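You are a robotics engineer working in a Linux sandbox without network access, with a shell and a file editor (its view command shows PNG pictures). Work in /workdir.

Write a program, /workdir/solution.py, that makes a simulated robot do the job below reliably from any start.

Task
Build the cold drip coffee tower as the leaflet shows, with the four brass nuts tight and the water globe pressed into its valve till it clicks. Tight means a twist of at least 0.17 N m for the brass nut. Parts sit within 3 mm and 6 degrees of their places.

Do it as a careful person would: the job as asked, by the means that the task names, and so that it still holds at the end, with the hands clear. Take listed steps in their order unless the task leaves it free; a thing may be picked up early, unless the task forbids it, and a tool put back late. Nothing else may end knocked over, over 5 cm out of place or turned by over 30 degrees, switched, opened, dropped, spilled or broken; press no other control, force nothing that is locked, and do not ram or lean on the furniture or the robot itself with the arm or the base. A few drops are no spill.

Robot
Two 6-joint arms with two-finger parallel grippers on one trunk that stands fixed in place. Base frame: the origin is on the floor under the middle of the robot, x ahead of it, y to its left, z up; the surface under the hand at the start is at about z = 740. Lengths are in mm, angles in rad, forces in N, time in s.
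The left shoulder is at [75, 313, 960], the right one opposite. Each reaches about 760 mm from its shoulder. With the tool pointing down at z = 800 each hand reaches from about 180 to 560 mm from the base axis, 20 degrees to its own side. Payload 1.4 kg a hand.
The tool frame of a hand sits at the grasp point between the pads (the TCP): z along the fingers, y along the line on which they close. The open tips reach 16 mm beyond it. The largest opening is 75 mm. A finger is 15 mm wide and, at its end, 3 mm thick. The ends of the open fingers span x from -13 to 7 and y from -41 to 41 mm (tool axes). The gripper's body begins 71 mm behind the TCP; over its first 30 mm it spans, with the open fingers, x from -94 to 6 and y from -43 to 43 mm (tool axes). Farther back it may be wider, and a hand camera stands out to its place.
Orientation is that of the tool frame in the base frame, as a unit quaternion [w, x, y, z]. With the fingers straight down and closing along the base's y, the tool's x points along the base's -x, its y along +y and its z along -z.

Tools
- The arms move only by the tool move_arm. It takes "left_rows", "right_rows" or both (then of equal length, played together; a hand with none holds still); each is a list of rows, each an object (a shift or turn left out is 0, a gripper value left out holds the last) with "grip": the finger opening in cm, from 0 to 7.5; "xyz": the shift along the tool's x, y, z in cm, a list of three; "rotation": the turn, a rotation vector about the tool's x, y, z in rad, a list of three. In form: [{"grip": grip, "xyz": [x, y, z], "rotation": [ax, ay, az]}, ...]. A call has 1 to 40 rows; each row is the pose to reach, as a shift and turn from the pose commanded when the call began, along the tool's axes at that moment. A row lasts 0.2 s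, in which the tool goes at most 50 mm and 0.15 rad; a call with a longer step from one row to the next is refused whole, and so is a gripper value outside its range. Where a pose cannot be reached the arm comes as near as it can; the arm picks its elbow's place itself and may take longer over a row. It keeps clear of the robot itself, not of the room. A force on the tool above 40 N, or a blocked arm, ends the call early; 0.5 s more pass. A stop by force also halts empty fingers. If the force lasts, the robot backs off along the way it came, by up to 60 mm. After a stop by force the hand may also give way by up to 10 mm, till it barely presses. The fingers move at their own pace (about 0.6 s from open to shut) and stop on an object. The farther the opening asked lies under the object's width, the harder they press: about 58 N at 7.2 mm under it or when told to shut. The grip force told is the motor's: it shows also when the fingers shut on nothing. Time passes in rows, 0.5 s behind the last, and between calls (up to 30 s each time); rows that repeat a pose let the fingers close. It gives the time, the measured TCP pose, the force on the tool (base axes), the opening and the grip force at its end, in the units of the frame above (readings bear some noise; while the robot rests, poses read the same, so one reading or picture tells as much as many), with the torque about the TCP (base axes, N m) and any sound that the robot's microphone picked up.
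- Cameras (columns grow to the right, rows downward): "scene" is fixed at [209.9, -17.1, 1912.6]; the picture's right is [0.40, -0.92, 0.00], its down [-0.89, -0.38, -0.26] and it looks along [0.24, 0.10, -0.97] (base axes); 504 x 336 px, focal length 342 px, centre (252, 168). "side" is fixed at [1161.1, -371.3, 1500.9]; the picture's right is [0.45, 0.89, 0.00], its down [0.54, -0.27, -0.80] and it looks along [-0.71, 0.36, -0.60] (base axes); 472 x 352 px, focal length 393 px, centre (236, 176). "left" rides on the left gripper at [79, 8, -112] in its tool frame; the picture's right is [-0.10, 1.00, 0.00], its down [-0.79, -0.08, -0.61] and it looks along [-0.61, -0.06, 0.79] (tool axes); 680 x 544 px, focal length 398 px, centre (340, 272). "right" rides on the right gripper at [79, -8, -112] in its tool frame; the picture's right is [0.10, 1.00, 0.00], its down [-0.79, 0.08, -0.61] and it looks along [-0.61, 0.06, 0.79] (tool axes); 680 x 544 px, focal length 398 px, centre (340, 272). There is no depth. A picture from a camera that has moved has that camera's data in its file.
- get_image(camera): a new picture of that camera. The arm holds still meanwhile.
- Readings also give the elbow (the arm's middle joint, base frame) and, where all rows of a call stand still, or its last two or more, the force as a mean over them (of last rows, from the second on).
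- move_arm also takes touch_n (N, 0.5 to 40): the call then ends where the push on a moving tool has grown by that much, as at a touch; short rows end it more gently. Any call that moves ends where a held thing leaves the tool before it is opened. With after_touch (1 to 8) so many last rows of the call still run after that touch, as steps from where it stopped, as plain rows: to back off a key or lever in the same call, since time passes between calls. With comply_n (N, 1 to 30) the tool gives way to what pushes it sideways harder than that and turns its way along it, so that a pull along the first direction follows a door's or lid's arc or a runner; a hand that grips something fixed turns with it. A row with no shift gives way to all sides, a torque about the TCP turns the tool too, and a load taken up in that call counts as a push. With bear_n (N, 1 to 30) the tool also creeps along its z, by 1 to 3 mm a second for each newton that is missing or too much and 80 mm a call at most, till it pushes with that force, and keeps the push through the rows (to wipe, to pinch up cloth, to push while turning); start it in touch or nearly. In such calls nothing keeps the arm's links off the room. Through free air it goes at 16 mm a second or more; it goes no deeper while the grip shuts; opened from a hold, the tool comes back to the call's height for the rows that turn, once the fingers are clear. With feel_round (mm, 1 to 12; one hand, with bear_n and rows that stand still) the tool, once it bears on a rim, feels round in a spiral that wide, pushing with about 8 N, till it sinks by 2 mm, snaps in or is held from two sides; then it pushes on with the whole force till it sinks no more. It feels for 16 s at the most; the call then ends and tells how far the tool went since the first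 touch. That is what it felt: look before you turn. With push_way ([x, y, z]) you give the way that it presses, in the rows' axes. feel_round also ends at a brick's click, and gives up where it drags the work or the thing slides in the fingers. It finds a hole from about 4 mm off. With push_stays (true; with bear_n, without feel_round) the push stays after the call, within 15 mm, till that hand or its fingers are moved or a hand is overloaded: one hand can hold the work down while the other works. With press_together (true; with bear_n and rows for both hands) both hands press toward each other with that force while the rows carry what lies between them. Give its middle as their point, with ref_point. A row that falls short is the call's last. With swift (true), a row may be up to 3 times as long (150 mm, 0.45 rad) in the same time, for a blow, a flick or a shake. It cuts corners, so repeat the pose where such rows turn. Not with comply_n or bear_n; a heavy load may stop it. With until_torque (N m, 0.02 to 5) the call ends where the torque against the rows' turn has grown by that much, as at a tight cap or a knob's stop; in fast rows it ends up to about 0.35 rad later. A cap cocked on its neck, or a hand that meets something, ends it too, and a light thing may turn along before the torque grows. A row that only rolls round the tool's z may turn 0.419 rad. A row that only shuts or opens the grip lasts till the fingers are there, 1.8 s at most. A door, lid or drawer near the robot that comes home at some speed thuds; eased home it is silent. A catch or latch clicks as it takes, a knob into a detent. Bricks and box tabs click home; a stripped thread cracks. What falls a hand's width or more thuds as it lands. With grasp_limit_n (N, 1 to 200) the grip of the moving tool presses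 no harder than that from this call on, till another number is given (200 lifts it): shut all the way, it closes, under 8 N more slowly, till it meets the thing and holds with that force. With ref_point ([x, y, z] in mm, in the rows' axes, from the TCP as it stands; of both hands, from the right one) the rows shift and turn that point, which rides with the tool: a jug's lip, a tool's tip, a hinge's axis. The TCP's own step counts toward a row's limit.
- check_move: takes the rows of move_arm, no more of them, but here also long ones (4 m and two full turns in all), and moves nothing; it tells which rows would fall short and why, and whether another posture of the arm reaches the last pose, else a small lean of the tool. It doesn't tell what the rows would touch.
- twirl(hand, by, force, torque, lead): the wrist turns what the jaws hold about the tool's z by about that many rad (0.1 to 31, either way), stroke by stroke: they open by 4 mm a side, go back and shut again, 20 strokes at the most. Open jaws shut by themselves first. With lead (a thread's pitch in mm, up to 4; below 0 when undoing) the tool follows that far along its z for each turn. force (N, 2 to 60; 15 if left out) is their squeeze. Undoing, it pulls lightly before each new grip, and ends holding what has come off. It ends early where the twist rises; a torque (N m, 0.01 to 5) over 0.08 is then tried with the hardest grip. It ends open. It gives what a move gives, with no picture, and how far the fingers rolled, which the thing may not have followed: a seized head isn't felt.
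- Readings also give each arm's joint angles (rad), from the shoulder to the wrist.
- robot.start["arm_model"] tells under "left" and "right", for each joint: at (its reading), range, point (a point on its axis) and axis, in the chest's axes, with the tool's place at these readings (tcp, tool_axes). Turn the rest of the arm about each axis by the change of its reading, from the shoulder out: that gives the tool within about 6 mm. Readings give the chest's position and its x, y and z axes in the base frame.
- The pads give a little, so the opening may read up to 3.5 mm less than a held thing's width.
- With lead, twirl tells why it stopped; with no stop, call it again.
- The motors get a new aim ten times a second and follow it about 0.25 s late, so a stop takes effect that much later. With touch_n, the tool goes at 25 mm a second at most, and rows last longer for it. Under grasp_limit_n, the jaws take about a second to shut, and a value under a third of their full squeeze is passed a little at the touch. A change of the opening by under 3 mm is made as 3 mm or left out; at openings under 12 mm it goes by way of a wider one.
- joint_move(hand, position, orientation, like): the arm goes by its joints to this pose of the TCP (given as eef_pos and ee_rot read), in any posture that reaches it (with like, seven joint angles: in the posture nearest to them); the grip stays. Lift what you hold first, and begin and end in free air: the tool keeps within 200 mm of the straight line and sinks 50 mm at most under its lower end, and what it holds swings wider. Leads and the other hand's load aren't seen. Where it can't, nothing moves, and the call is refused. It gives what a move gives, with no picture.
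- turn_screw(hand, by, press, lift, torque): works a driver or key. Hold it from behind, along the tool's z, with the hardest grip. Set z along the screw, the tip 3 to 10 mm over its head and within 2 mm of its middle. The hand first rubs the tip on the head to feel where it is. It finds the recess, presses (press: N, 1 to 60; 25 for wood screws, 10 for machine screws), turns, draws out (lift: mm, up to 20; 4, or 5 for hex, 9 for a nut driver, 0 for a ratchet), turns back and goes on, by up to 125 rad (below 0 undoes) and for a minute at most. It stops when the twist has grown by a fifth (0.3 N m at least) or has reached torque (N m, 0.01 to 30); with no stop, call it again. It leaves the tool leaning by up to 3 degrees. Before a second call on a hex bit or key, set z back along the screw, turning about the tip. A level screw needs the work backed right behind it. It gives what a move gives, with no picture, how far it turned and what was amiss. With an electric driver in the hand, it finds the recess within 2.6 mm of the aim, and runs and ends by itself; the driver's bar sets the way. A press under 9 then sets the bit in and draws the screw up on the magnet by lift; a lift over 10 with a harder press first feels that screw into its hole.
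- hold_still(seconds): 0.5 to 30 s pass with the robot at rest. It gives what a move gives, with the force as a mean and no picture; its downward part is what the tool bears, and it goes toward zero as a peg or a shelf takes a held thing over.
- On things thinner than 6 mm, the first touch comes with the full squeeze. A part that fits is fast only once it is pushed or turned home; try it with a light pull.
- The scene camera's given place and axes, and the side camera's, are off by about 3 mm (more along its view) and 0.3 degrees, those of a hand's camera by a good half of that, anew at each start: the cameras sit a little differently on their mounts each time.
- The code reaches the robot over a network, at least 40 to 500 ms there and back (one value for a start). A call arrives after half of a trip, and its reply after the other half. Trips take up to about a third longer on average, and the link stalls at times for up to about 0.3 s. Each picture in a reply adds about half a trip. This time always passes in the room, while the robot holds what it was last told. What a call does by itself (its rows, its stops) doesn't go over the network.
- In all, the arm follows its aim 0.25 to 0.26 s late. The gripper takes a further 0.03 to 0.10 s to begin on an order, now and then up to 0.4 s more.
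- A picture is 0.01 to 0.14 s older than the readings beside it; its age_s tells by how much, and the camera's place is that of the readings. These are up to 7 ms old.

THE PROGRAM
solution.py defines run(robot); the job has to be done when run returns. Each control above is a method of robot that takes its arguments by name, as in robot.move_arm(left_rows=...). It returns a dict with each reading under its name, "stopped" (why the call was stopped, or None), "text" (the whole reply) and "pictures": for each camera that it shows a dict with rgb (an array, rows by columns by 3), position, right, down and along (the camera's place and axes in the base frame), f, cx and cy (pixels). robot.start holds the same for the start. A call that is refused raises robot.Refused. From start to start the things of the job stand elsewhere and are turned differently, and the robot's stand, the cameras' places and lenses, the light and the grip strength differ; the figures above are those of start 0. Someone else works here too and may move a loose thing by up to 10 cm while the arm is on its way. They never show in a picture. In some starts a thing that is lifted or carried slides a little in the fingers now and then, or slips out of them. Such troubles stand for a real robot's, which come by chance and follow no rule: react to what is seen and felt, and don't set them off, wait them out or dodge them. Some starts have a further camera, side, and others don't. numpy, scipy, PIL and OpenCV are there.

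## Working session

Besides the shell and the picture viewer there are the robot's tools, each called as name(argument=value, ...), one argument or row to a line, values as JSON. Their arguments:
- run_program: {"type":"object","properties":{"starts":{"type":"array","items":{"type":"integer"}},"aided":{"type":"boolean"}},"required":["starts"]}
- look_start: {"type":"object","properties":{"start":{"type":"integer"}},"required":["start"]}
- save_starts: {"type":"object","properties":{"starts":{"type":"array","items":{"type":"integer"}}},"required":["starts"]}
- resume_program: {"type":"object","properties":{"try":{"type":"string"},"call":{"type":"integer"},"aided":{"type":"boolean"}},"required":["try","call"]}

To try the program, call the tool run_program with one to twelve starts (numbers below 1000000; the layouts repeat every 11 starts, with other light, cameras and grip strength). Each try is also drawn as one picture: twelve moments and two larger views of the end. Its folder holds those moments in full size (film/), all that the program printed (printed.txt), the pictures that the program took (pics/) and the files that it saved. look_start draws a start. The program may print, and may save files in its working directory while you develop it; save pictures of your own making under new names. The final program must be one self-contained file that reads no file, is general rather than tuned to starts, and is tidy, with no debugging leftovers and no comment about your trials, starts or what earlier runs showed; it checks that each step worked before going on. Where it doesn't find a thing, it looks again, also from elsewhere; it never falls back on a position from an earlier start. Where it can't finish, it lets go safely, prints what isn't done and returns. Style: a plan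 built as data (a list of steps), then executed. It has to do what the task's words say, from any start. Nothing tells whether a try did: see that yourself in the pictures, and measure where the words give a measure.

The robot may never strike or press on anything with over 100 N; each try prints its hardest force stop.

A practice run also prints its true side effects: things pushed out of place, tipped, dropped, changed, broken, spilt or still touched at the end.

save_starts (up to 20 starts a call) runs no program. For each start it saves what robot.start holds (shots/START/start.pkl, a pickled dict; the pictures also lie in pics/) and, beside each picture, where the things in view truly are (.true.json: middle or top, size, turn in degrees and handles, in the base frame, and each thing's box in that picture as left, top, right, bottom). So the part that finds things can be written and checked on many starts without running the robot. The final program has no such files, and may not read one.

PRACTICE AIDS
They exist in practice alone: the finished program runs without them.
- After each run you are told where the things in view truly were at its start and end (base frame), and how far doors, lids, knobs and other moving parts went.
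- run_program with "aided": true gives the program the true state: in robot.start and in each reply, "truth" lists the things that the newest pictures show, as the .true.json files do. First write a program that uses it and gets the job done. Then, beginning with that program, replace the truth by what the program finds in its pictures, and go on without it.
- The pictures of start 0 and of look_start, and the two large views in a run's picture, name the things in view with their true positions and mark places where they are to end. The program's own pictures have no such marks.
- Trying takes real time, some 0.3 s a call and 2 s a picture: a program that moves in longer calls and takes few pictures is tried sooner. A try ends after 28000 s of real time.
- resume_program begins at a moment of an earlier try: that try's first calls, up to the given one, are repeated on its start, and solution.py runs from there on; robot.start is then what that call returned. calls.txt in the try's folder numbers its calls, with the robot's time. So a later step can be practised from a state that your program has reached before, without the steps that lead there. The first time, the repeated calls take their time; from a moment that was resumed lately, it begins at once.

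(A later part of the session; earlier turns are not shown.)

```bash
cd /workdir; cat src/f_arm.py src/g_room.py
```

```text
# ---------------------------------------------------------------------------------- the arms

def clearances(points, obstacles):
    """For each row of points, a lower bound of its distance from the obstacles, up to 60 mm."""
    size = min(points.shape[1], 24)
    groups = points[:, np.minimum(np.arange(-(-points.shape[1] // size) * size), points.shape[1] - 1)].reshape(-1, size, 3)
    middles = groups.mean(1)
    spans = np.linalg.norm(groups - middles[:, None], axis=2).max(1)
    balls = np.array([np.r_[apply(T, solid.middle), solid.radius] for solid, T in obstacles]).reshape(-1, 4)
    near = cdist(balls[:, :3], middles) < balls[:, 3:] + spans + 60
    least = np.full(len(groups), 60.0)
    for k in np.flatnonzero(near.any(1)):
        solid, back, which = obstacles[k][0], inv(obstacles[k][1]), np.flatnonzero(near[k])
        which = which[solid.distance(apply(back, middles[which])) < spans[which] + least[which]]
        least[which] = np.minimum(least[which], solid.distance(apply(back, groups[which])).min(1))
    return least.reshape(len(points), -1).min(1)


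def solids(pieces):
    return [(solid, T) for shape, T in pieces for solid in shape.solids]


def between(A, B, share):
    return pose(A[:3, :3] @ exp(share * log(inv(A) @ B))[:3, :3], A[:3, 3] + share * (B[:3, 3] - A[:3, 3]))


class Arm:
    """Moves one arm. Poses are true ones; joint vectors are readings, which lie off the command under load."""

    FRICTION = np.array([4.4, 12.0, 9.0, 8.0, 6.8, 6.8]) / 1000
    STIFFNESS = np.array([80.0, 80, 80, 10, 10, 10]) * 1000
    LEVER = np.array([450.0, 450, 400, 300, 220, 150])
    MARGIN, CRUISE = 28.0, TABLE + 120

    def __init__(self, world, side):
        self.world, self.side, self.model = world, side, ArmModel(world.belief, side)
        self.camera = Body(world.belief, side, None, self.model, mount(side), [1.2] * 3 + [0.003] * 3)
        self.fingers, self.palm, self.wrist = {s: finger_shape(s) for s in (1, -1)}, palm_shape(side), wrist_shape()
        self.links = link_shape((0, 0, 0), (0, 0, UPPER_ARM)), link_shape((-30, 0, 0), FOREARM)
        self.held = self.hold = self.command = None
        self.in_step, self.parked, self.bias = False, False, np.zeros(6)

    def read(self, reply):
        q = np.delete(reply[self.side + "_joint angles"], 2)
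        tcp, S = forward(self.side, q)[:3, 3], screws(self.side, q)
        J = S[:3] + np.cross(S[3:].T, tcp).T
        self.model.moved_to(q + J.T @ np.linalg.solve(J @ J.T + 1e5 * np.eye(3), reply[self.side + "_eef_pos"] - tcp))
        self.opening, self.force = reply[self.side + "_gripper_width"], np.array(reply[self.side + "_ft_force"])
        self.torque = np.array(reply[self.side + "_torque"])

    @property
    def q(self):
        return self.model.q

    def pose(self):
        return self.model.pose()

    def pieces(self, q=None, opening=None):
        """The shapes of the arm, from the shoulder out, with their poses."""
        F, half = self.model.frames(q), (self.opening if opening is None else opening) / 2
        return [(self.links[0], F[1]), (self.links[1], F[2]), (self.wrist, F[3]), (self.palm, F[6])] + \
               [(finger, F[6] @ at(0, s * half, 0)) for s, finger in self.fingers.items()]

    def clearance(self, qs, obstacles, opening=None, load=None, which=np.s_[1:]):
        """How far pieces of the arm and its load (a shape and its pose in the tool frame) stay from the obstacles."""
        rows = []
        for q in qs:
            pieces = self.pieces(q, opening)
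            pieces = pieces[which] + ([(load[0], pieces[3][1] @ load[1])] if load else [])
            rows.append(np.vstack([apply(T, shape.skin()) for shape, T in pieces]))
        return clearances(np.array(rows), obstacles)

    def length(self, steps):
        """About how far the hand goes with these changes of the joints."""
        return np.linalg.norm(steps * self.LEVER, axis=-1)

    def detours(self, ends, spread, rng):
        """Random postures over and beside the way between two, the nearest first. A load stays over the table."""
        tools = [forward(self.side, q) for q in ends]
        xs, ys = np.array([T[:2, 3] for T in tools]).T
        near, far = min(self.world.edge + 35 if self.held else 200, xs.min() - 1), xs.max() + 30
        poses = []
        for k, share in enumerate(np.r_[[0, 0, 1, 1] * 6, np.clip(rng.uniform(-0.2, 1.2, 50), 0, 1)]):
            T = forward(self.side, ends[0] + (ends[1] - ends[0]) * share)
            stray = spread * rng.uniform((-200, -130, 0, 0, -0.5, 0), (40, 130, 0, 0, 0.3, 0)) * (k % 2)
            poses.append(shifted(T, stray[:3] + spread * rng.uniform(0, 240) * UP) @ exp(stray * (0, 0, 0, 1, 1, 1)))
        solutions = [inverse(self.side, T) for T in poses if near < T[0, 3] < far and abs(T[1, 3]) < max(480, *abs(ys)) + 1]
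        return sorted((q for q, room in solutions if room > 0.06), key=lambda q: self.length(q - ends).sum())

    def over(self, q, obstacles, load):
        """The posture straight over a low one from which the hand can pass over loose things, if there is room for it."""
        T = self.model.pose(q)
        above, room = self.model.solve(shifted(T, (self.CRUISE - T[2, 3]) * UP))
        gaps = self.clearance(np.linspace(q, above, 5), obstacles, load=load)
        return above if T[2, 3] < self.CRUISE - 15 and room > 0.04 and gaps.min() > min(gaps[0] - 3, self.MARGIN) else q

    def route(self, goal, rounds):
        """Waypoints from here to the goal that keep clear of everything; None if none are found."""
        obstacles, load = self.world.obstacles(self), self.held and (self.held.shape, self.held.T)
        ends = np.array([self.over(q, obstacles, load) for q in (self.q, goal)])
        slack, margin = self.clearance(ends, obstacles, load=load) - 3, self.MARGIN

        def clear(a, b):
            qs = np.linspace(a, b, int(self.length(b - a) / 18) + 4)
            away = self.length(qs[:, None] - ends)
            needed = np.minimum((slack + 0.1 * np.maximum(away - 100, 0.3 * away)).min(1), margin)
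            return all((self.clearance(qs[k::4], obstacles, load=load) >= needed[k::4]).all() for k in (2, 0, 1, 3))

        def shortened(way):
            skip = next((k for k in range(len(way) - 1, 1, -1) if clear(way[0], way[k])), 1)
            return way if len(way) < 3 else way[:1] + shortened(way[skip:])

        if clear(*ends):
            return [self.q, *ends, goal]
        trees, rng = ([[ends[0]]], [[ends[1]]]), np.random.default_rng(self.world.mishaps)
        for spread, leeway in ((0.4, 0), (0.7, 0), (1, 0), (1, 0), (1.3, 6), (1, 11), (1.3, 16))[:rounds]:
            margin = self.MARGIN - leeway
            for q in self.detours(ends, spread, rng):
                if self.clearance([q], obstacles, load=load)[0] > margin:
                    nearest = [sorted(tree, key=lambda way: self.length(way[-1] - q))[:2] for tree in trees]
                    ways = [next((way + [q] for way in near if clear(way[-1], q)), None) for near in nearest]
                    if all(ways):
                        return [self.q, *shortened(ways[0] + ways[1][-2::-1]), goal]
                    for tree, way in zip(trees, ways):
                        tree += [way] if way else []
        return None

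    def send(self, commands, grip=None, **options):
        """Plays joint commands as rows, one for each (more where a step is too long), with one opening or one each."""
        steps, last, pace = [], self.command, 3 if options.get("swift") else 1
        for q, opening in zip(commands, np.broadcast_to(grip, len(commands))):
            step = log(inv(forward(self.side, last)) @ forward(self.side, q))
            n = int(max(np.linalg.norm(step[:3]) / 44, np.linalg.norm(step[3:]) / 0.135) / pace) + 1
            steps += [(k, opening) for k in np.linspace(last, q, n + 1)[1:]]
            last = q
        for first in range(0, len(steps), 40):
            back, rows = inv(forward(self.side, self.command)), []
            for self.command, opening in steps[first:first + 40]:
                x = log(back @ forward(self.side, self.command))
                rows.append({"xyz": (x[:3] / 10).tolist(), "rotation": x[3:].tolist()})
                if opening is not None:
                    rows[-1]["grip"] = float(np.clip(opening, 0, 75)) / 10
            reply = self.world.call("move_arm", **{self.side + "_rows": rows}, **options)
            if reply["stopped"] or "out of reach" in reply["text"]:
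                note("STOP", self.side, reply["stopped"], self.opening, self.force, reply.get("heard"))
                self.command, self.in_step = self.q, False
                break
        if self.held and self.opening < self.hold.width - self.hold.slack - 1:
            part, self.held = self.held, None
            part.put(None, at(*part.middle()[:2], TABLE, yaw_of(part.pose())), ON_TABLE)
            part.doubted = True
            raise Trouble(f"the {part.name} slipped from the fingers")
        return reply

    def synchronise(self):
        """After a stop the robot's own command is unknown; this sets it to where the arm stands."""
        if not self.in_step:
            self.command, T = self.q, forward(self.side, self.q)
            with contextlib.suppress(self.world.robot.Refused):
                self.world.call("joint_move", hand=self.side, position=T[:3, 3].tolist(), like=np.insert(self.q, 2, 0).tolist(),
                                orientation=np.roll(Rotation.from_matrix(T[:3, :3]).as_quat(), 1).tolist())
            self.in_step = True

    def holding(self, q, push=(0, 0, 0), twist=0.0):
        """The command that holds the joints at q, with the load, while the load or the fingertips push and twist."""
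        point, weight = (self.held.T[:3, 3], self.held.kind.weight) if self.held else (TIPS, 0)
        return q + self.bias + self.give(q, point, weight * UP + push, twist)

    def give(self, q, point, force, twist=0.0):
        """How far the joints lag when a point of the tool exerts a force and a twist about the vertical."""
        true = q + self.model.joint_errors(q)
        moment = np.cross(apply(forward(self.side, true), point), force) + twist * UP
        return screws(self.side, true).T @ np.r_[force, moment] / self.STIFFNESS

    def leading(self, start, qs, push=(0, 0, 0), twist=0.0):
        """Commands that lead the joints through these readings, going beyond them by what the friction takes."""
        trail, commands = start, []
        for q in qs:
            trail = np.clip(trail, q - 0.002, q + 0.002)
            commands.append(self.holding(q, push, twist) + self.FRICTION * (q - trail) / 0.002)
        return commands + commands[-1:]

    def follow(self, qs, push=(0, 0, 0), **options):
        start = self.q
        reply = self.send(self.leading(start, qs, push), **options)
        if not np.any(push) and not reply["stopped"]:
            self.bias += 0.2 * np.clip(qs[-1] - self.q, -0.01, 0.01) * (np.abs(qs[-1] - start) > 0.02)
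        return reply

    def shake(self, T, push=(0, 0, 0), twist=0.0):
        """Rocks the joints, less and less, so that their friction lets them come to rest at a pose."""
        command, rock = self.holding(self.reach(T), push, twist), self.FRICTION * (1, 1, -1, -1, -1, 1)
        self.send([command] + [command + rock * size * (-1) ** k for k, size in enumerate(np.linspace(2.1, 1, 8))] + [command])

    def settle(self, T, point, within=0.7):
        """Brings a point of the tool to its place in free air as exactly as the joints allow."""
        for _ in range(3):
            self.shake(T)
            miss = apply(self.pose(), point) - apply(T, point)
            if np.linalg.norm(miss * (1, 1, 0.4)) < within:
                return
            self.bias += 0.6 * np.clip(self.reach(T) - self.q, -0.02, 0.02)

    def reach(self, T):
        q, room = self.model.solve(T)
        if room < 0.02:
            raise Trouble(f"a place is beyond the {self.side} arm")
        return q

    def travel(self, T, **options):
        """Goes to a pose through free air; the other arm makes way if it has to."""
        goal, other, way = self.reach(T), self.world.other(self), None
        if not other.parked and self.clearance([goal], solids(other.pieces()))[0] > 50:
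            way = self.route(goal, 2)
        if way is None:
            other.park()
        self.ride(way or self.route(goal, 7), **options)

    def park(self):
        """Takes an empty hand to the side, out of the other arm's way and out of the scene camera's view."""
        if not (self.parked or self.held):
            s = SIDE[self.side]
            self.ride(self.route(self.reach(hand_pose((215, -s * 500, 1020), -s * 0.9, 0.35)), 7))
            self.parked = True

    def ride(self, way, **options):
        if way is None:
            raise Trouble(f"no clear way for the {self.side} arm")
        self.synchronise()
        self.parked, qs = False, []
        for a, b in zip(way, way[1:]):
            n = int(self.length(b - a) / 45) + 3 * bool(np.any(a != b))
            qs += [a + (b - a) * (1 - np.cos(np.pi * k / n)) / 2 for k in range(1, n + 1)]
        if self.follow(qs, **options)["stopped"]:
            raise Trouble(f"the {self.side} arm was stopped on its way")

    def line(self, *poses, step=12.0, **options):
        """Moves the tool along straight lines, by so many mm a row."""
        qs, A = [], self.pose()
        for B in poses:
            x = log(inv(A) @ B)
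            n = int(max(np.linalg.norm(x[:3]), 150 * np.linalg.norm(x[3:])) / step) + 1
            qs += [self.reach(between(A, B, k / n)) for k in range(1, n + 1)]
            A = B
        return self.follow(qs, **options)

    def rise(self, height, **options):
        self.synchronise()
        return self.line(shifted(self.pose(), height * UP), **options)

    def back_off(self):
        """After a mishap, renews the hold on a load, or else frees the fingers from whatever they are at."""
        if self.held:
            self.grip(0)
        elif self.clearance([self.q], self.world.obstacles(self), which=np.s_[4:])[0] < 12:
            self.grip(self.opening + 12)
            self.rise(25, step=6)

    def grip(self, opening):
        """Moves the fingers while the joints are at ease."""
        self.synchronise()
        return self.send([self.holding(self.q)] * 3, grip=opening)


# ---------------------------------------------------------------------------------- the room

# Spreads of a shift and a turn.
ON_TABLE = np.array([9, 9, 0.15, 0.001, 0.001, 0.06])
FALLEN = np.array([9, 9, 0.7, 0.02, 0.02, 0.22])
LEANING = np.array([9, 9, 7, 0.1, 0.1, 0.06])
NUDGED = np.array([0.7, 0.7, 0, 0, 0, 0.005])
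SEATED = np.array([0.5, 0.5, 0.4, 0.004, 0.004, 0.01])
ASKEW = np.array([3, 3, 5, 0.05, 0.05, 0.05])
IN_RACK = np.array([0.5, 0.5, 0.2, 0.006, 0.006, 0.02])
IN_HAND = np.array([0.8, 0.4, 0.8, 0.008, 0.02, 0.008])
SLID = np.array([0.8, 0.8, 1.6, 0.022, 0.022, 0.008])
FLOOR = np.diag(np.square([0.12, 0.12, 0.12, 0.001, 0.001, 0.001]))


class World:
    """The robot, its cameras and the things on the table."""

    def __init__(self, robot):
        self.robot, self.belief, self.parts, self.mishaps = robot, Belief(), [], 0
        self.arms = {side: Arm(self, side) for side in SIDE}
        self.views = {name: View(picture) for name, picture in robot.start["pictures"].items()}
        self.cameras = {name: self.arms[name].camera if name in SIDE else
                        Body(self.belief, name, None, None, view.place, [3, 3, 5] + [0.005] * 3)
                        for name, view in self.views.items()}
        self.table = Solid(box((-200, 1500), (-1200, 1200), (TABLE - 300, TABLE)))
        self.furniture = [self.table, Solid(box((-100, 115), (-420, 420), (TABLE, 1010)))]
        self.edge = None
        for arm in self.arms.values():
            arm.read(robot.start)

    def call(self, name, **arguments):
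        reply = getattr(self.robot, name)(**arguments)
        for arm in self.arms.values() if "left_eef_pos" in reply else ():
            arm.read(reply)
        return reply

    def add(self, name, carrier, T, sigma):
        self.parts.append(Part(self.belief, name, carrier, T, sigma))
        return self.parts[-1]

    def all(self, *names):
        return [part for part in self.parts if part.name in names]

    def other(self, arm):
        return next(other for other in self.arms.values() if other is not arm)

    def loaded_arm(self):
        return next((arm for arm in self.arms.values() if arm.held), None)

    def park(self):
        for arm in sorted(self.arms.values(), key=lambda arm: -arm.pose()[2, 3]):
            arm.park()

    def obstacles(self, arm=None, but=()):
        """Solids with their poses; with an arm, those that it could hit, the other arm among them."""
        pieces = [(part.shape, part.pose()) for part in self.parts if part not in but and not (arm and part is arm.held)]
        pieces += self.other(arm).pieces() if arm else []
        return [(solid, np.eye(4)) for solid in self.furniture if solid not in but] + solids(pieces)

    def screens(self, camera, part, arms=None):
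        """What may hide a part from a camera at this pose; arms, if given, are their pieces."""
        pieces = [(other.shape, other.pose()) for other in self.parts if other is not part]
        pieces += arms or [piece for arm in self.arms.values() for piece in arm.pieces()]
        back = inv(camera)
        middle = apply(back, part.middle())
        size = np.linalg.norm(part.points() - part.middle(), axis=1).max() + 40
        screens = [(solid, back @ T) for solid, T in solids(pieces) if solid.opaque]
        points = np.array([apply(T, solid.middle) for solid, T in screens])
        shares = np.clip(points @ middle / (middle @ middle), 0, 1)
        apart = np.linalg.norm(points - np.outer(shares, middle), axis=1) - shares * size
        return [screen for screen, gap in zip(screens, apart) if gap < screen[0].radius]

    def in_sight(self, name, part, camera=None, arms=None):
        """The points along a part's edges that a camera should see."""
        camera = self.cameras[name].pose() if camera is None else camera
        edges = self.views[name].visible(part.shape, inv(camera) @ part.pose(), self.screens(camera, part, arms))
        return apply(part.pose(), edges[:, :3])

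    def picture(self, name):
        self.views[name] = View(self.call("get_image", camera=name)["pictures"][name], self.views[name])

    def seek(self, name, part, least):
        """Looks for a part in a camera's last picture. Returns the fit, if it scores enough, and how it depends on the filter's state."""
        camera, W = self.cameras[name], part.pose()
        H = adjoint(inv(W)) @ (part.jacobian() - camera.jacobian())
        screens = self.screens(camera.pose(), part)
        fit = self.views[name].search(part.shape, inv(camera.pose()) @ W, H @ self.belief.P @ H.T + FLOOR, screens)
        report(self.views[name], camera, part, fit, screens)
        return (fit if fit and fit.score >= least and fit.surprise < 40 else None), H

    def scores(self, names, part):
        return [fit.score if fit else 0.0 for fit, _ in (self.seek(name, part, 0) for name in names)]

    def observe(self, name, part, least=0.0):
        """Looks for a part in a camera's last picture and lets the filter learn from it. Returns whether it was found."""
        fit, H = self.seek(name, part, max(least, part.kind.least))
        if not fit:
            return False
        ray = fit.points.mean(0) - inv(fit.X)[:3, 3]
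        size = np.sqrt(np.linalg.eigvalsh(np.cov(fit.points.T))[1] + 1)
        depth = np.r_[ray * np.linalg.norm(ray) / self.views[name].f * 0.15 / size, 0, 0, 0]
        share = min(1.0, 60 / len(fit.points))
        self.belief.update(H, fit.info * share, fit.pull * share, FLOOR + np.outer(depth, depth))
        return True

    def make_out(self, names, part):
        """Observes a part if the first of these cameras, or all of them together, show it well enough. Returns whether they do."""
        scores = self.scores(names, part)
        return bool(max(scores[0], np.mean(scores)) >= part.kind.least and sum(self.observe(name, part) for name in names))

    def look(self, name, *wanted, but=None):
        """Takes a picture, gets its bearings from the large things in it, and returns the parts that it found."""
        self.picture(name)
        marks = [part for part in self.parts if part.kind.landmark and part not in (*wanted, but)
                 and not part.root().doubted and not part.doubted and not isinstance(part.carrier, ArmModel)]
        marks = sorted(((len(self.in_sight(name, part)), part) for part in marks), key=lambda mark: -mark[0])
        return [part for count, part in marks[:5] if count > 60 and self.observe(name, part, 0.52)] + \
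               [part for part in wanted if self.observe(name, part)]

    def likeliest(self, name, part, guesses, least):
        """Tries rival guesses at a part's place on a camera's last picture, and returns them bettered, the best first.

        A guess is its score so far, a carrier, a pose on it, and that pose's spread.
        """
        before, tried = (part.carrier, part.T, self.belief.P.copy()), []
        for score, carrier, T, sigma in guesses:
            part.put(carrier, T, sigma)
            fit = self.seek(name, part, least)[0]
            if fit:
                score, T = score + fit.score - 0.004 * fit.surprise, T @ exp(self.belief.P[part.span, part.span] @ fit.tug)
            tried.append((score, carrier, T, sigma))
        part.carrier, part.T, self.belief.P = before
        return sorted(tried, key=lambda guess: -guess[0])
```

```bash
cd /workdir; cat src/h_find.py src/j_base.py
```

```text
# ---------------------------------------------------------------------------- finding things

LOOSE = ["base", "pillar rack", "glass rack", "shelf", "shelf", "carafe", "lid", "filter", "nut", "nut", "nut", "nut"]
RACKS = {"pillar rack": [(name, (x, y, 19)) for name, y in (("dark pillar", -25), ("pale pillar", 25)) for x in SLOTS],
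         "glass rack": [("cup", (-85, 0, 40)), ("valve", (-5, 0, 40, np.pi / 2)), ("globe", (80, 0, 40))]}


def apart(a, b):
    """The level distance between two points."""
    return np.linalg.norm(a[:2] - b[:2])


def worth(world, arm, q, groups, point, radius):
    """How well a hand's camera sees each of these groups of parts around a point, with the joints at q."""
    camera, arms = arm.model.pose(q) @ arm.camera.T, world.other(arm).pieces() + arm.pieces(q)
    seen = [sum(np.sum(cdist([point], world.in_sight(arm.side, part, camera, arms)) < radius) for part in group)
            for group in groups]
    return np.prod(np.add(seen, 1.0) ** (1 / max(len(seen), 1))) / max(np.linalg.norm(camera[:3, 3] - point), 200)


def face(world, arm, groups, point, radius=200, avoid=(), anew=False):
    """Brings a hand's camera to where it sees groups of parts around a point well. Returns whether there is such a place."""
    obstacles, lens = world.obstacles(arm) + list(avoid), world.views[arm.side]
    radial = np.arctan2(*(point - shoulder(arm.side))[1::-1])
    rng, choices = np.random.default_rng(world.mishaps), []
    for k in range(1200):
        T = hand_pose((0, 0, 0), radial + rng.uniform(-0.9, 0.9), rng.uniform(0, 1.3))
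        ray = unit(np.r_[(rng.uniform((140, 70), (540, 200)) - lens.centre) / lens.f, 1])
        T = shifted(T, point - apply(T @ arm.camera.T, ray * rng.uniform(220, 400)))
        q, room = arm.model.solve(T)
        if room > 0.15 and T[0, 3] > 200 and arm.length(q - arm.q) > 120 * anew and arm.clearance([q], obstacles)[0] > 52:
            choices.append((worth(world, arm, q, groups, point, radius) / (1 + np.linalg.norm(q - arm.q) / 6), k, T))
            if len(choices) == 25:
                break
    stay = not anew and arm.clearance([arm.q], obstacles)[0] > 35
    if choices and not (stay and worth(world, arm, arm.q, groups, point, radius) > 0.8 * max(choices)[0]):
        arm.travel(max(choices)[2])
    return bool(choices)


def nearest_arm(world, point):
    """The nearer arm of those that are free."""
    return min(world.arms.values(), key=lambda arm: (arm.held is not None, apart(point, shoulder(arm.side))))


def lookouts(world, near):
    """Takes pictures of the table, from above and then with the hands around a place, and yields each camera's name."""
    world.park()
    for name in sorted(set(world.cameras) - set(SIDE)):
        world.picture(name)
        yield name
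    for spot in sorted(box((380, 580), (-420, -140, 140, 420), (TABLE,)), key=lambda spot: apart(spot, near)):
        arm = nearest_arm(world, spot)
        if face(world, arm, [], spot, anew=True):
            world.look(arm.side)
            yield arm.side


def candidates(world, camera, shape, but=(), tops=()):
    """Places on the table, or on these tops, where a shape's colours show and no known thing is: the best first."""
    view, eye = world.views[camera], world.cameras[camera].pose()
    found = view.sweep(shape, eye, (570, 0), (310, 580))
    for top in tops:
        slab, W = top.shape.solids[0], top.pose()
        found += [(merit, T) for merit, T in view.sweep(shape, eye, W[:2, 3], (125, 125), apply(W, slab.hull.points)[:, 2].max())
                  if slab.distance(apply(inv(W), T[:3, 3] - 3 * UP)) < 0]
    taken = world.obstacles(but=[*but, *world.furniture])
    return [T for _, T in sorted(found, key=lambda place: -place[0]) if clearances(apply(T, [[8 * UP]]), taken)[0] > 5]


def strays(world, camera, part):
    """Places where a part may have fallen: there the table is covered, but not by anything that is known."""
    view, eye, cell = world.views[camera], world.cameras[camera].pose(), 3.0
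    xs, ys = np.arange(world.edge + 9, 780, cell), np.arange(-560, 560, cell)
    points, size = apply(inv(eye), box(xs, ys, [TABLE])), np.ptp(part.shape.skin(), axis=0)
    known = world.obstacles(but=[part, world.table]) + solids(piece for arm in world.arms.values() for piece in arm.pieces())
    known = ~view.inside(view.project(points)) | hidden(points, [(solid, inv(eye) @ T) for solid, T in known])
    known = cv2.dilate(known.reshape(len(xs), len(ys)).astype(np.uint8), np.ones((7, 7)))
    covered = (cv2.blur(view.colour_map("table", eye, xs, ys, TABLE), (3, 3)) < 0.55) & (known == 0)
    count, labels = cv2.connectedComponents(cv2.dilate(covered.astype(np.uint8), np.ones((9, 9))))
    found = []
    for k in range(1, count):
        cells = np.argwhere(covered & (labels == k)).astype(np.float32) * cell
        (x, y), radius = cv2.minEnclosingCircle(cells)
        if len(cells) > 12 and 0.2 < radius / size.max() < 1.2:
            spot = np.array([xs[0] + x, ys[0] + y, TABLE])
            found.append(at(*(spot + (eye[:3, 3] - spot) * size.min() / 2 / (eye[2, 3] - TABLE))[:2], TABLE))
    return found


def rests(part, T):
    """Guesses at how a part lies at a place: in one of its rests, or else leaning on something."""
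    shape, guesses = part.shape, []
    angular = 0 < shape.period < 2 * np.pi or not part.kind.holds
    for lean in part.kind.rests:
        tipped = 0 < lean < np.pi
        for yaw in np.arange(0, 2 * np.pi, np.pi if angular else np.pi / 4) if tipped else [0]:
            guesses.append((-0.12 * (lean > 0), None, T @ at(0, 0, 0, yaw) @ shape.lying(lean), FALLEN if tipped else ON_TABLE))
    return guesses + [(-0.25, None, shifted(T, 8 * UP), LEANING) for _, _, T, _ in guesses[:2] if angular]


def perches(part, top, near):
    """Guesses at how a part lies on top of another, around a point."""
    slab = top.shape.solids[0]
    points = box(np.arange(-105, 106, 30), (-30, 0, 30), [slab.hull.points[:, 2].max()])
    points = apply(top.pose(), points[slab.distance(points - 5 * UP) < -4])
    return [guess for point in points if apart(point, near) < 50 for guess in rests(part, at(*point))]


def places(world, part):
    """Goes looking for a missed part, and yields rival guesses for each place where it may be."""
    last, middle, stack = part.pose(), part.middle(), [other for other in world.parts if other.root() is part]
    tops = [top for top in world.all("shelf", "base", *RACKS) if len(part.kind.rests) > 1]
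    for carrier, T in [(part.carrier, part.T)] if part.carrier else [part.home, part.bound]:
        if carrier and apart((carrier.pose() @ T)[:3, 3], middle) < 30:
            yield [(0, carrier, T, ASKEW)]
    for count, camera in enumerate(lookouts(world, middle)):
        found = candidates(world, camera, part.shape, [part, *stack], tops * (part.name == "nut"))[:6] if part.shape.paints else []
        if len(part.kind.rests) > 1:
            found += [T for T in strays(world, camera, part) if all(apart(T[:3, 3], other[:3, 3]) > 15 for other in found)]
        for T in sorted(found, key=lambda T: apart(T[:3, 3], middle))[:3]:
            turn = yaw_of(inv(last) @ T)
            yield rests(part, T @ at(0, 0, 0, wrap(turn, part.shape.period) - turn) if stack[1:] else T)
        if count == 0 and not part.carrier:
            yield [(0, None, last, ON_TABLE)] + rests(part, at(*middle[:2], TABLE, yaw_of(last)))
            yield from filter(None, (perches(part, top, middle) for top in tops))


def find_knob(valve, shots):
    """Turns the valve about its axis to where these views, with their cameras' poses, show its black knob."""
    poses = [valve.pose() @ at(0, 0, 0, turn) for turn in np.arange(48) * np.pi / 24]
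    points = np.array([apply(T, KNOB) for T in poses])
    black = sum(view.likeness("black", eye, points).mean(1) for view, eye in shots)
    if black.max() > 0.3:
        valve.turn_about(poses[np.argmax(np.roll(black, 1) + black + np.roll(black, -1))])
        valve.loosen([0, 0, 0, 0, 0, 0.1], np.eye(4))


def confirm(world, part, guesses):
    """Looks at a place from two sides and takes the best of the guesses at how a part is there. Returns whether it holds."""
    part.put(*guesses[0][1:])
    arm, shots = nearest_arm(world, part.middle()), []
    for anew in (False, True):
        if face(world, arm, [[part]], part.middle(), anew=anew):
            world.look(arm.side)
            shots.append((world.views[arm.side], arm.camera.pose()))
            guesses = world.likeliest(arm.side, part, guesses, part.kind.least)[:8]
            part.put(*guesses[0][1:])
    note("confirm", part.name, part.middle(), np.degrees(lean_of(part.pose())), [round(float(g[0]), 2) for g in guesses[:4]])
    others = world.obstacles(but=[*world.furniture, *(other for other in world.parts if other.root() is part.root())])
    part.doubted = guesses[0][0] < 1.6 * part.kind.least or clearances(np.array([[part.middle()]]), others)[0] < 0
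    if not part.doubted:
        if part.name == "valve":
            find_knob(part, shots)
        world.observe(arm.side, part)
    return not part.doubted


def refind(world, part):
    last = part.carrier, part.T, ASKEW if part.carrier else ON_TABLE
    for guesses in places(world, part):
        if confirm(world, part, guesses):
            part.fitted &= part.carrier is last[0]
            return
        part.put(*last)
    raise Trouble(f"the {part.name} is nowhere to be seen")


def glance(world):
    """Makes sure, from above, that the table is not bare where a loose thing should stand."""
    world.picture("scene")
    for part in world.parts:
        if part.carrier is None and part.name not in RACKS and part.shape.paints and lean_of(part.pose()) < 0.2:
            points = apply(part.pose(), part.shape.paints[0][1])
            if world.views["scene"].likeness("table", world.cameras["scene"].pose(), points).mean() > 0.3:
                raise part.missed()


def take_stock(world):
    """Follows up the things that are missed, or that the scene camera shows to have been moved on the table."""
    for arm in world.arms.values():
        arm.back_off()
    world.park()
    world.picture("scene")
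    for part in world.parts:
        if part.carrier is None and part.kind.holds and part.shape.paints:
            found = candidates(world, "scene", part.shape, [part])
            part.doubted |= 18 < min((apart(T[:3, 3], part.middle()) for T in found), default=0) < 130
    for part in world.parts:
        if part.doubted:
            refind(world, part)


def survey(world):
    """Finds everything on the table."""
    unknown = Solid(box((280, 1000), (-600, 600), (TABLE, TABLE + 175)))
    world.furniture[2:] = [unknown]
    missing = list((Counter(LOOSE) - Counter(part.name for part in world.parts)).elements())
    for camera in lookouts(world, SITE):
        for name in list(missing):
            for T in candidates(world, camera, KINDS[name].shape)[:1]:
                part = world.add(name, None, T, ON_TABLE)
                for rider, spot in RACKS.get(name, ()):
                    world.add(rider, part, at(*spot), IN_RACK)
                world.observe(camera, part)
                part.loosen(ON_TABLE * (0.7 if name in RACKS else 0.2))
                missing.remove(name)
        if not missing:
            break
    else:
        raise Trouble(f"a {missing[0]} is nowhere to be seen")
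    world.edge = world.views["scene"].table_edge(world.cameras["scene"].pose())
    behind = max(shelf.points()[:, 0].max() for shelf in world.all("shelf")) + 15
    leaflet = np.vstack([box((behind, 1100), (80, 600), (TABLE,)), box((behind + 90, 1100), (80, 600), (1050,))])
    world.furniture[2:] = [Solid(leaflet)]


def calibrate(world):
    """Lets each hand learn its errors from a few views, and checks from close by what those have not shown well."""
    seen = []
    for side, names in (("left", ("base", "pillar rack", "shelf")), ("right", ("base", "glass rack", "lid"))):
        arm = world.arms[side]
        for name in names:
            mark = world.all(name)[0]
            face(world, arm, [[mark]], mark.middle())
            small = [part for part in world.parts if not part.kind.landmark and len(world.in_sight(side, part)) > 30]
            seen += world.look(side, *small)
            mark.doubted |= mark not in seen
    for part in world.all("shelf", "carafe", "filter", "lid"):
        if seen.count(part) < 2:
            confirm(world, part, [(0, None, part.pose(), ON_TABLE)])
    take_stock(world)


# ------------------------------------------------------------- bringing the base within reach

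SITE, SITE_YAW = np.array([412.0, 0.0, TABLE]), -1.05
GYRATION = 75.0


def facing(base):
    """The base's pose with its long axis to the robot's right, as the leaflet has it."""
    return base.pose() @ at(0, 0, 0, np.pi * (base.pose()[1, 0] > 0))


def towed(T, pin, end):
    """The poses that the base goes through when a point of it is pulled straight to a place."""
    poses, way = [T], end - apply(T, pin)
    n = int(np.linalg.norm(way) / 12) + 1
    for _ in range(n):
        x, y, _ = T[:3, :3] @ pin
        R = rz((x * way[1] - y * way[0]) / n / (GYRATION ** 2 + pin @ pin)) @ T[:3, :3]
        T = pose(R, apply(T, pin) + way / n - R @ pin)
        poses.append(T)
    return poses


def pinches(corner):
    """Tool poses in the base's frame with one fingertip in a corner hole and the other on a side next to it."""
    x, y, _ = corner
    for tilt, heading in itertools.product(np.radians((30, 37, 44, 51)), np.arange(4) * np.pi / 2):
        wall = (x, np.sign(y) * 56.3) if abs(np.cos(heading)) > 0.5 else (np.sign(x) * 81.3, y)
        tip = at(*wall, 22.6 - 5.5 * np.sin(2 * tilt), heading) @ at(-5.5 * np.cos(2 * tilt), 0, 0)
        yield tip @ hand_pose((0, 0, 0), 0, tilt) @ at(-7, 0, -16)


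def choose_pinch(world, corner, track, obstacles):
    """The cost, arm and tool pose that suit a tow best."""
    best = np.inf, None, None
    for arm, grip in itertools.product(world.arms.values(), pinches(corner)):
        cost = 0.0
        for T in (track[0], track[-1], track[len(track) // 2]):
            cost += strain(arm, T @ grip, 30, 19, obstacles, best[0] - cost) if cost < best[0] else np.inf
        best = (cost, arm, grip) if cost < best[0] else best
    return best


def plan_tow(world, base):
    """Up to two pulls, each a corner and the base's track, that bring the base nearest to the site. Nuts are ignored."""
    start, skin = facing(base), base.shape.skin()[::3]
    plans = [[]]
    for offset, (first, second) in itertools.product(box(range(0, 120, 14), range(-56, 70, 14), (0,)), itertools.permutations(CORNERS[1::2])):
        site = at(*SITE + offset, SITE_YAW)
        whole = towed(start, first, apply(site, first))
        plans.append([(first, whole)])
        plans += [[(first, whole[:k + 1]), (second, towed(whole[k], second, apply(site, second)))] for k in range(2, len(whole), 3)]

    def cost(plan):
        end = plan[-1][1][-1] if plan else start
        return np.linalg.norm(end[:3, 3] - SITE) / 12 + abs(yaw_of(end) - SITE_YAW) / 0.2 + 2 * len(plan)

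    obstacles = world.obstacles(but=[base, *world.all("nut")])
    things = world.obstacles(but=[base, world.table, *world.all("nut")])
    for plan in sorted(plans, key=cost):
        points = np.array([apply(T, skin) for T in [start] + [T for _, track in plan for T in track]])
        room = clearances(points, things)
        free = points[-1, :, 0].min() > world.edge - 15 and room[-1] > 18 and room.min() > min(room[0] - 4, 8)
        if not plan or (free and all(choose_pinch(world, *pull, obstacles)[0] < np.inf for pull in plan)):
            return plan


def tow(world, base, corner, track):
    """Takes the base by the wall of a corner hole and pulls it, letting it swing in behind."""
    cost, arm, grip = choose_pinch(world, corner, track, world.obstacles(but=[base]))
    if cost == np.inf:
        raise Trouble("the base is out of reach")
    note("drag", arm.side, cost, np.degrees(np.arccos(-grip[2, 2])), grip[:3, 3], track[-1][:2, 3], np.degrees(yaw_of(track[-1])))
    pin = apply(grip, (7, 0, 16)) * (1, 1, 0)
    end = apply(track[-1], pin)
    arm.travel(shifted(facing(base) @ grip, 35 * UP), grip=18.5)
    base.loosen(NUDGED)
    if base not in world.look(arm.side, base):
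        raise base.missed()
    arm.line(shifted(facing(base) @ grip, 11 * UP), step=5)
    world.look(arm.side, base)
    arm.settle(shifted(facing(base) @ grip, 11 * UP), TIPS, 1.0)
    arm.line(facing(base) @ grip, step=2.5)
    arm.shake(facing(base) @ grip, -3 * UP)
    arm.send([arm.command] * 3, grip=0)
    note("pinch", arm.opening, (arm.pose() - facing(base) @ grip)[:3, 3])
    force, held, left = 5.0, 8 < arm.opening < 14, [np.inf] * 3
    for _ in range(len(track) + 3):
        way = end - apply(facing(base), pin)
        left.append(np.linalg.norm(way))
        if not held or left[-1] < 7 or left[-1] > left[-4] - 5:
            break
        poses, in_hand = [T @ grip for T in towed(facing(base), pin, end)[1:3]], inv(arm.pose()) @ base.pose()
        arm.line(*poses, step=5, push=force * unit(way) - 3 * UP)
        lag = poses[-1][:3, 3] - arm.pose()[:3, 3]
        force, held = np.clip(force + 0.2 * lag @ unit(way), 2, 14), arm.opening > 8
        if held:
            T = arm.pose() @ in_hand
            base.put(None, at(*T[:2, 3], TABLE, yaw_of(T)), [3, 3, 0.15, 0.001, 0.001, 0.05])
            held = base in world.look(arm.side, base) and (arm.pose() - base.pose() @ grip)[2, 3] < 7
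            note("slip", force, arm.opening, (arm.pose() - facing(base) @ grip)[:3, 3], facing(base)[:2, 3], np.degrees(yaw_of(facing(base))))
    arm.grip(18.5)
    arm.rise(35, step=6)
    base.loosen(4 * NUDGED)
    if base not in world.look(arm.side, base):
        raise base.missed()
    note("base at", base.pose()[:3, 3], np.degrees(yaw_of(facing(base))))


def bring_base(world):
    """Pulls the base to where the hands can reach the top of the tower."""
    base, arm = world.all("base")[0], world.loaded_arm()
    if arm:
        put_back(world, arm)
        take_stock(world)
    for _ in range(6):
        plan, start = plan_tow(world, base), base.middle()
        if not plan:
            break
        lane = solids((base.shape, T) for _, track in plan for T in track)
        for nut in sorted(world.all("nut"), key=lambda nut: nut.middle()[0]):
            if clearances(np.array([[nut.middle()]]), lane)[0] < 35:
                set_aside(world, nut, lane=lane)
        glance(world)
        tow(world, base, *plan[0])
        if apart(base.middle(), start) < 8 and apart(base.middle(), SITE) < 45:
            break
    base.turn_about(facing(base))
    base.home = None, base.T
    return base
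```

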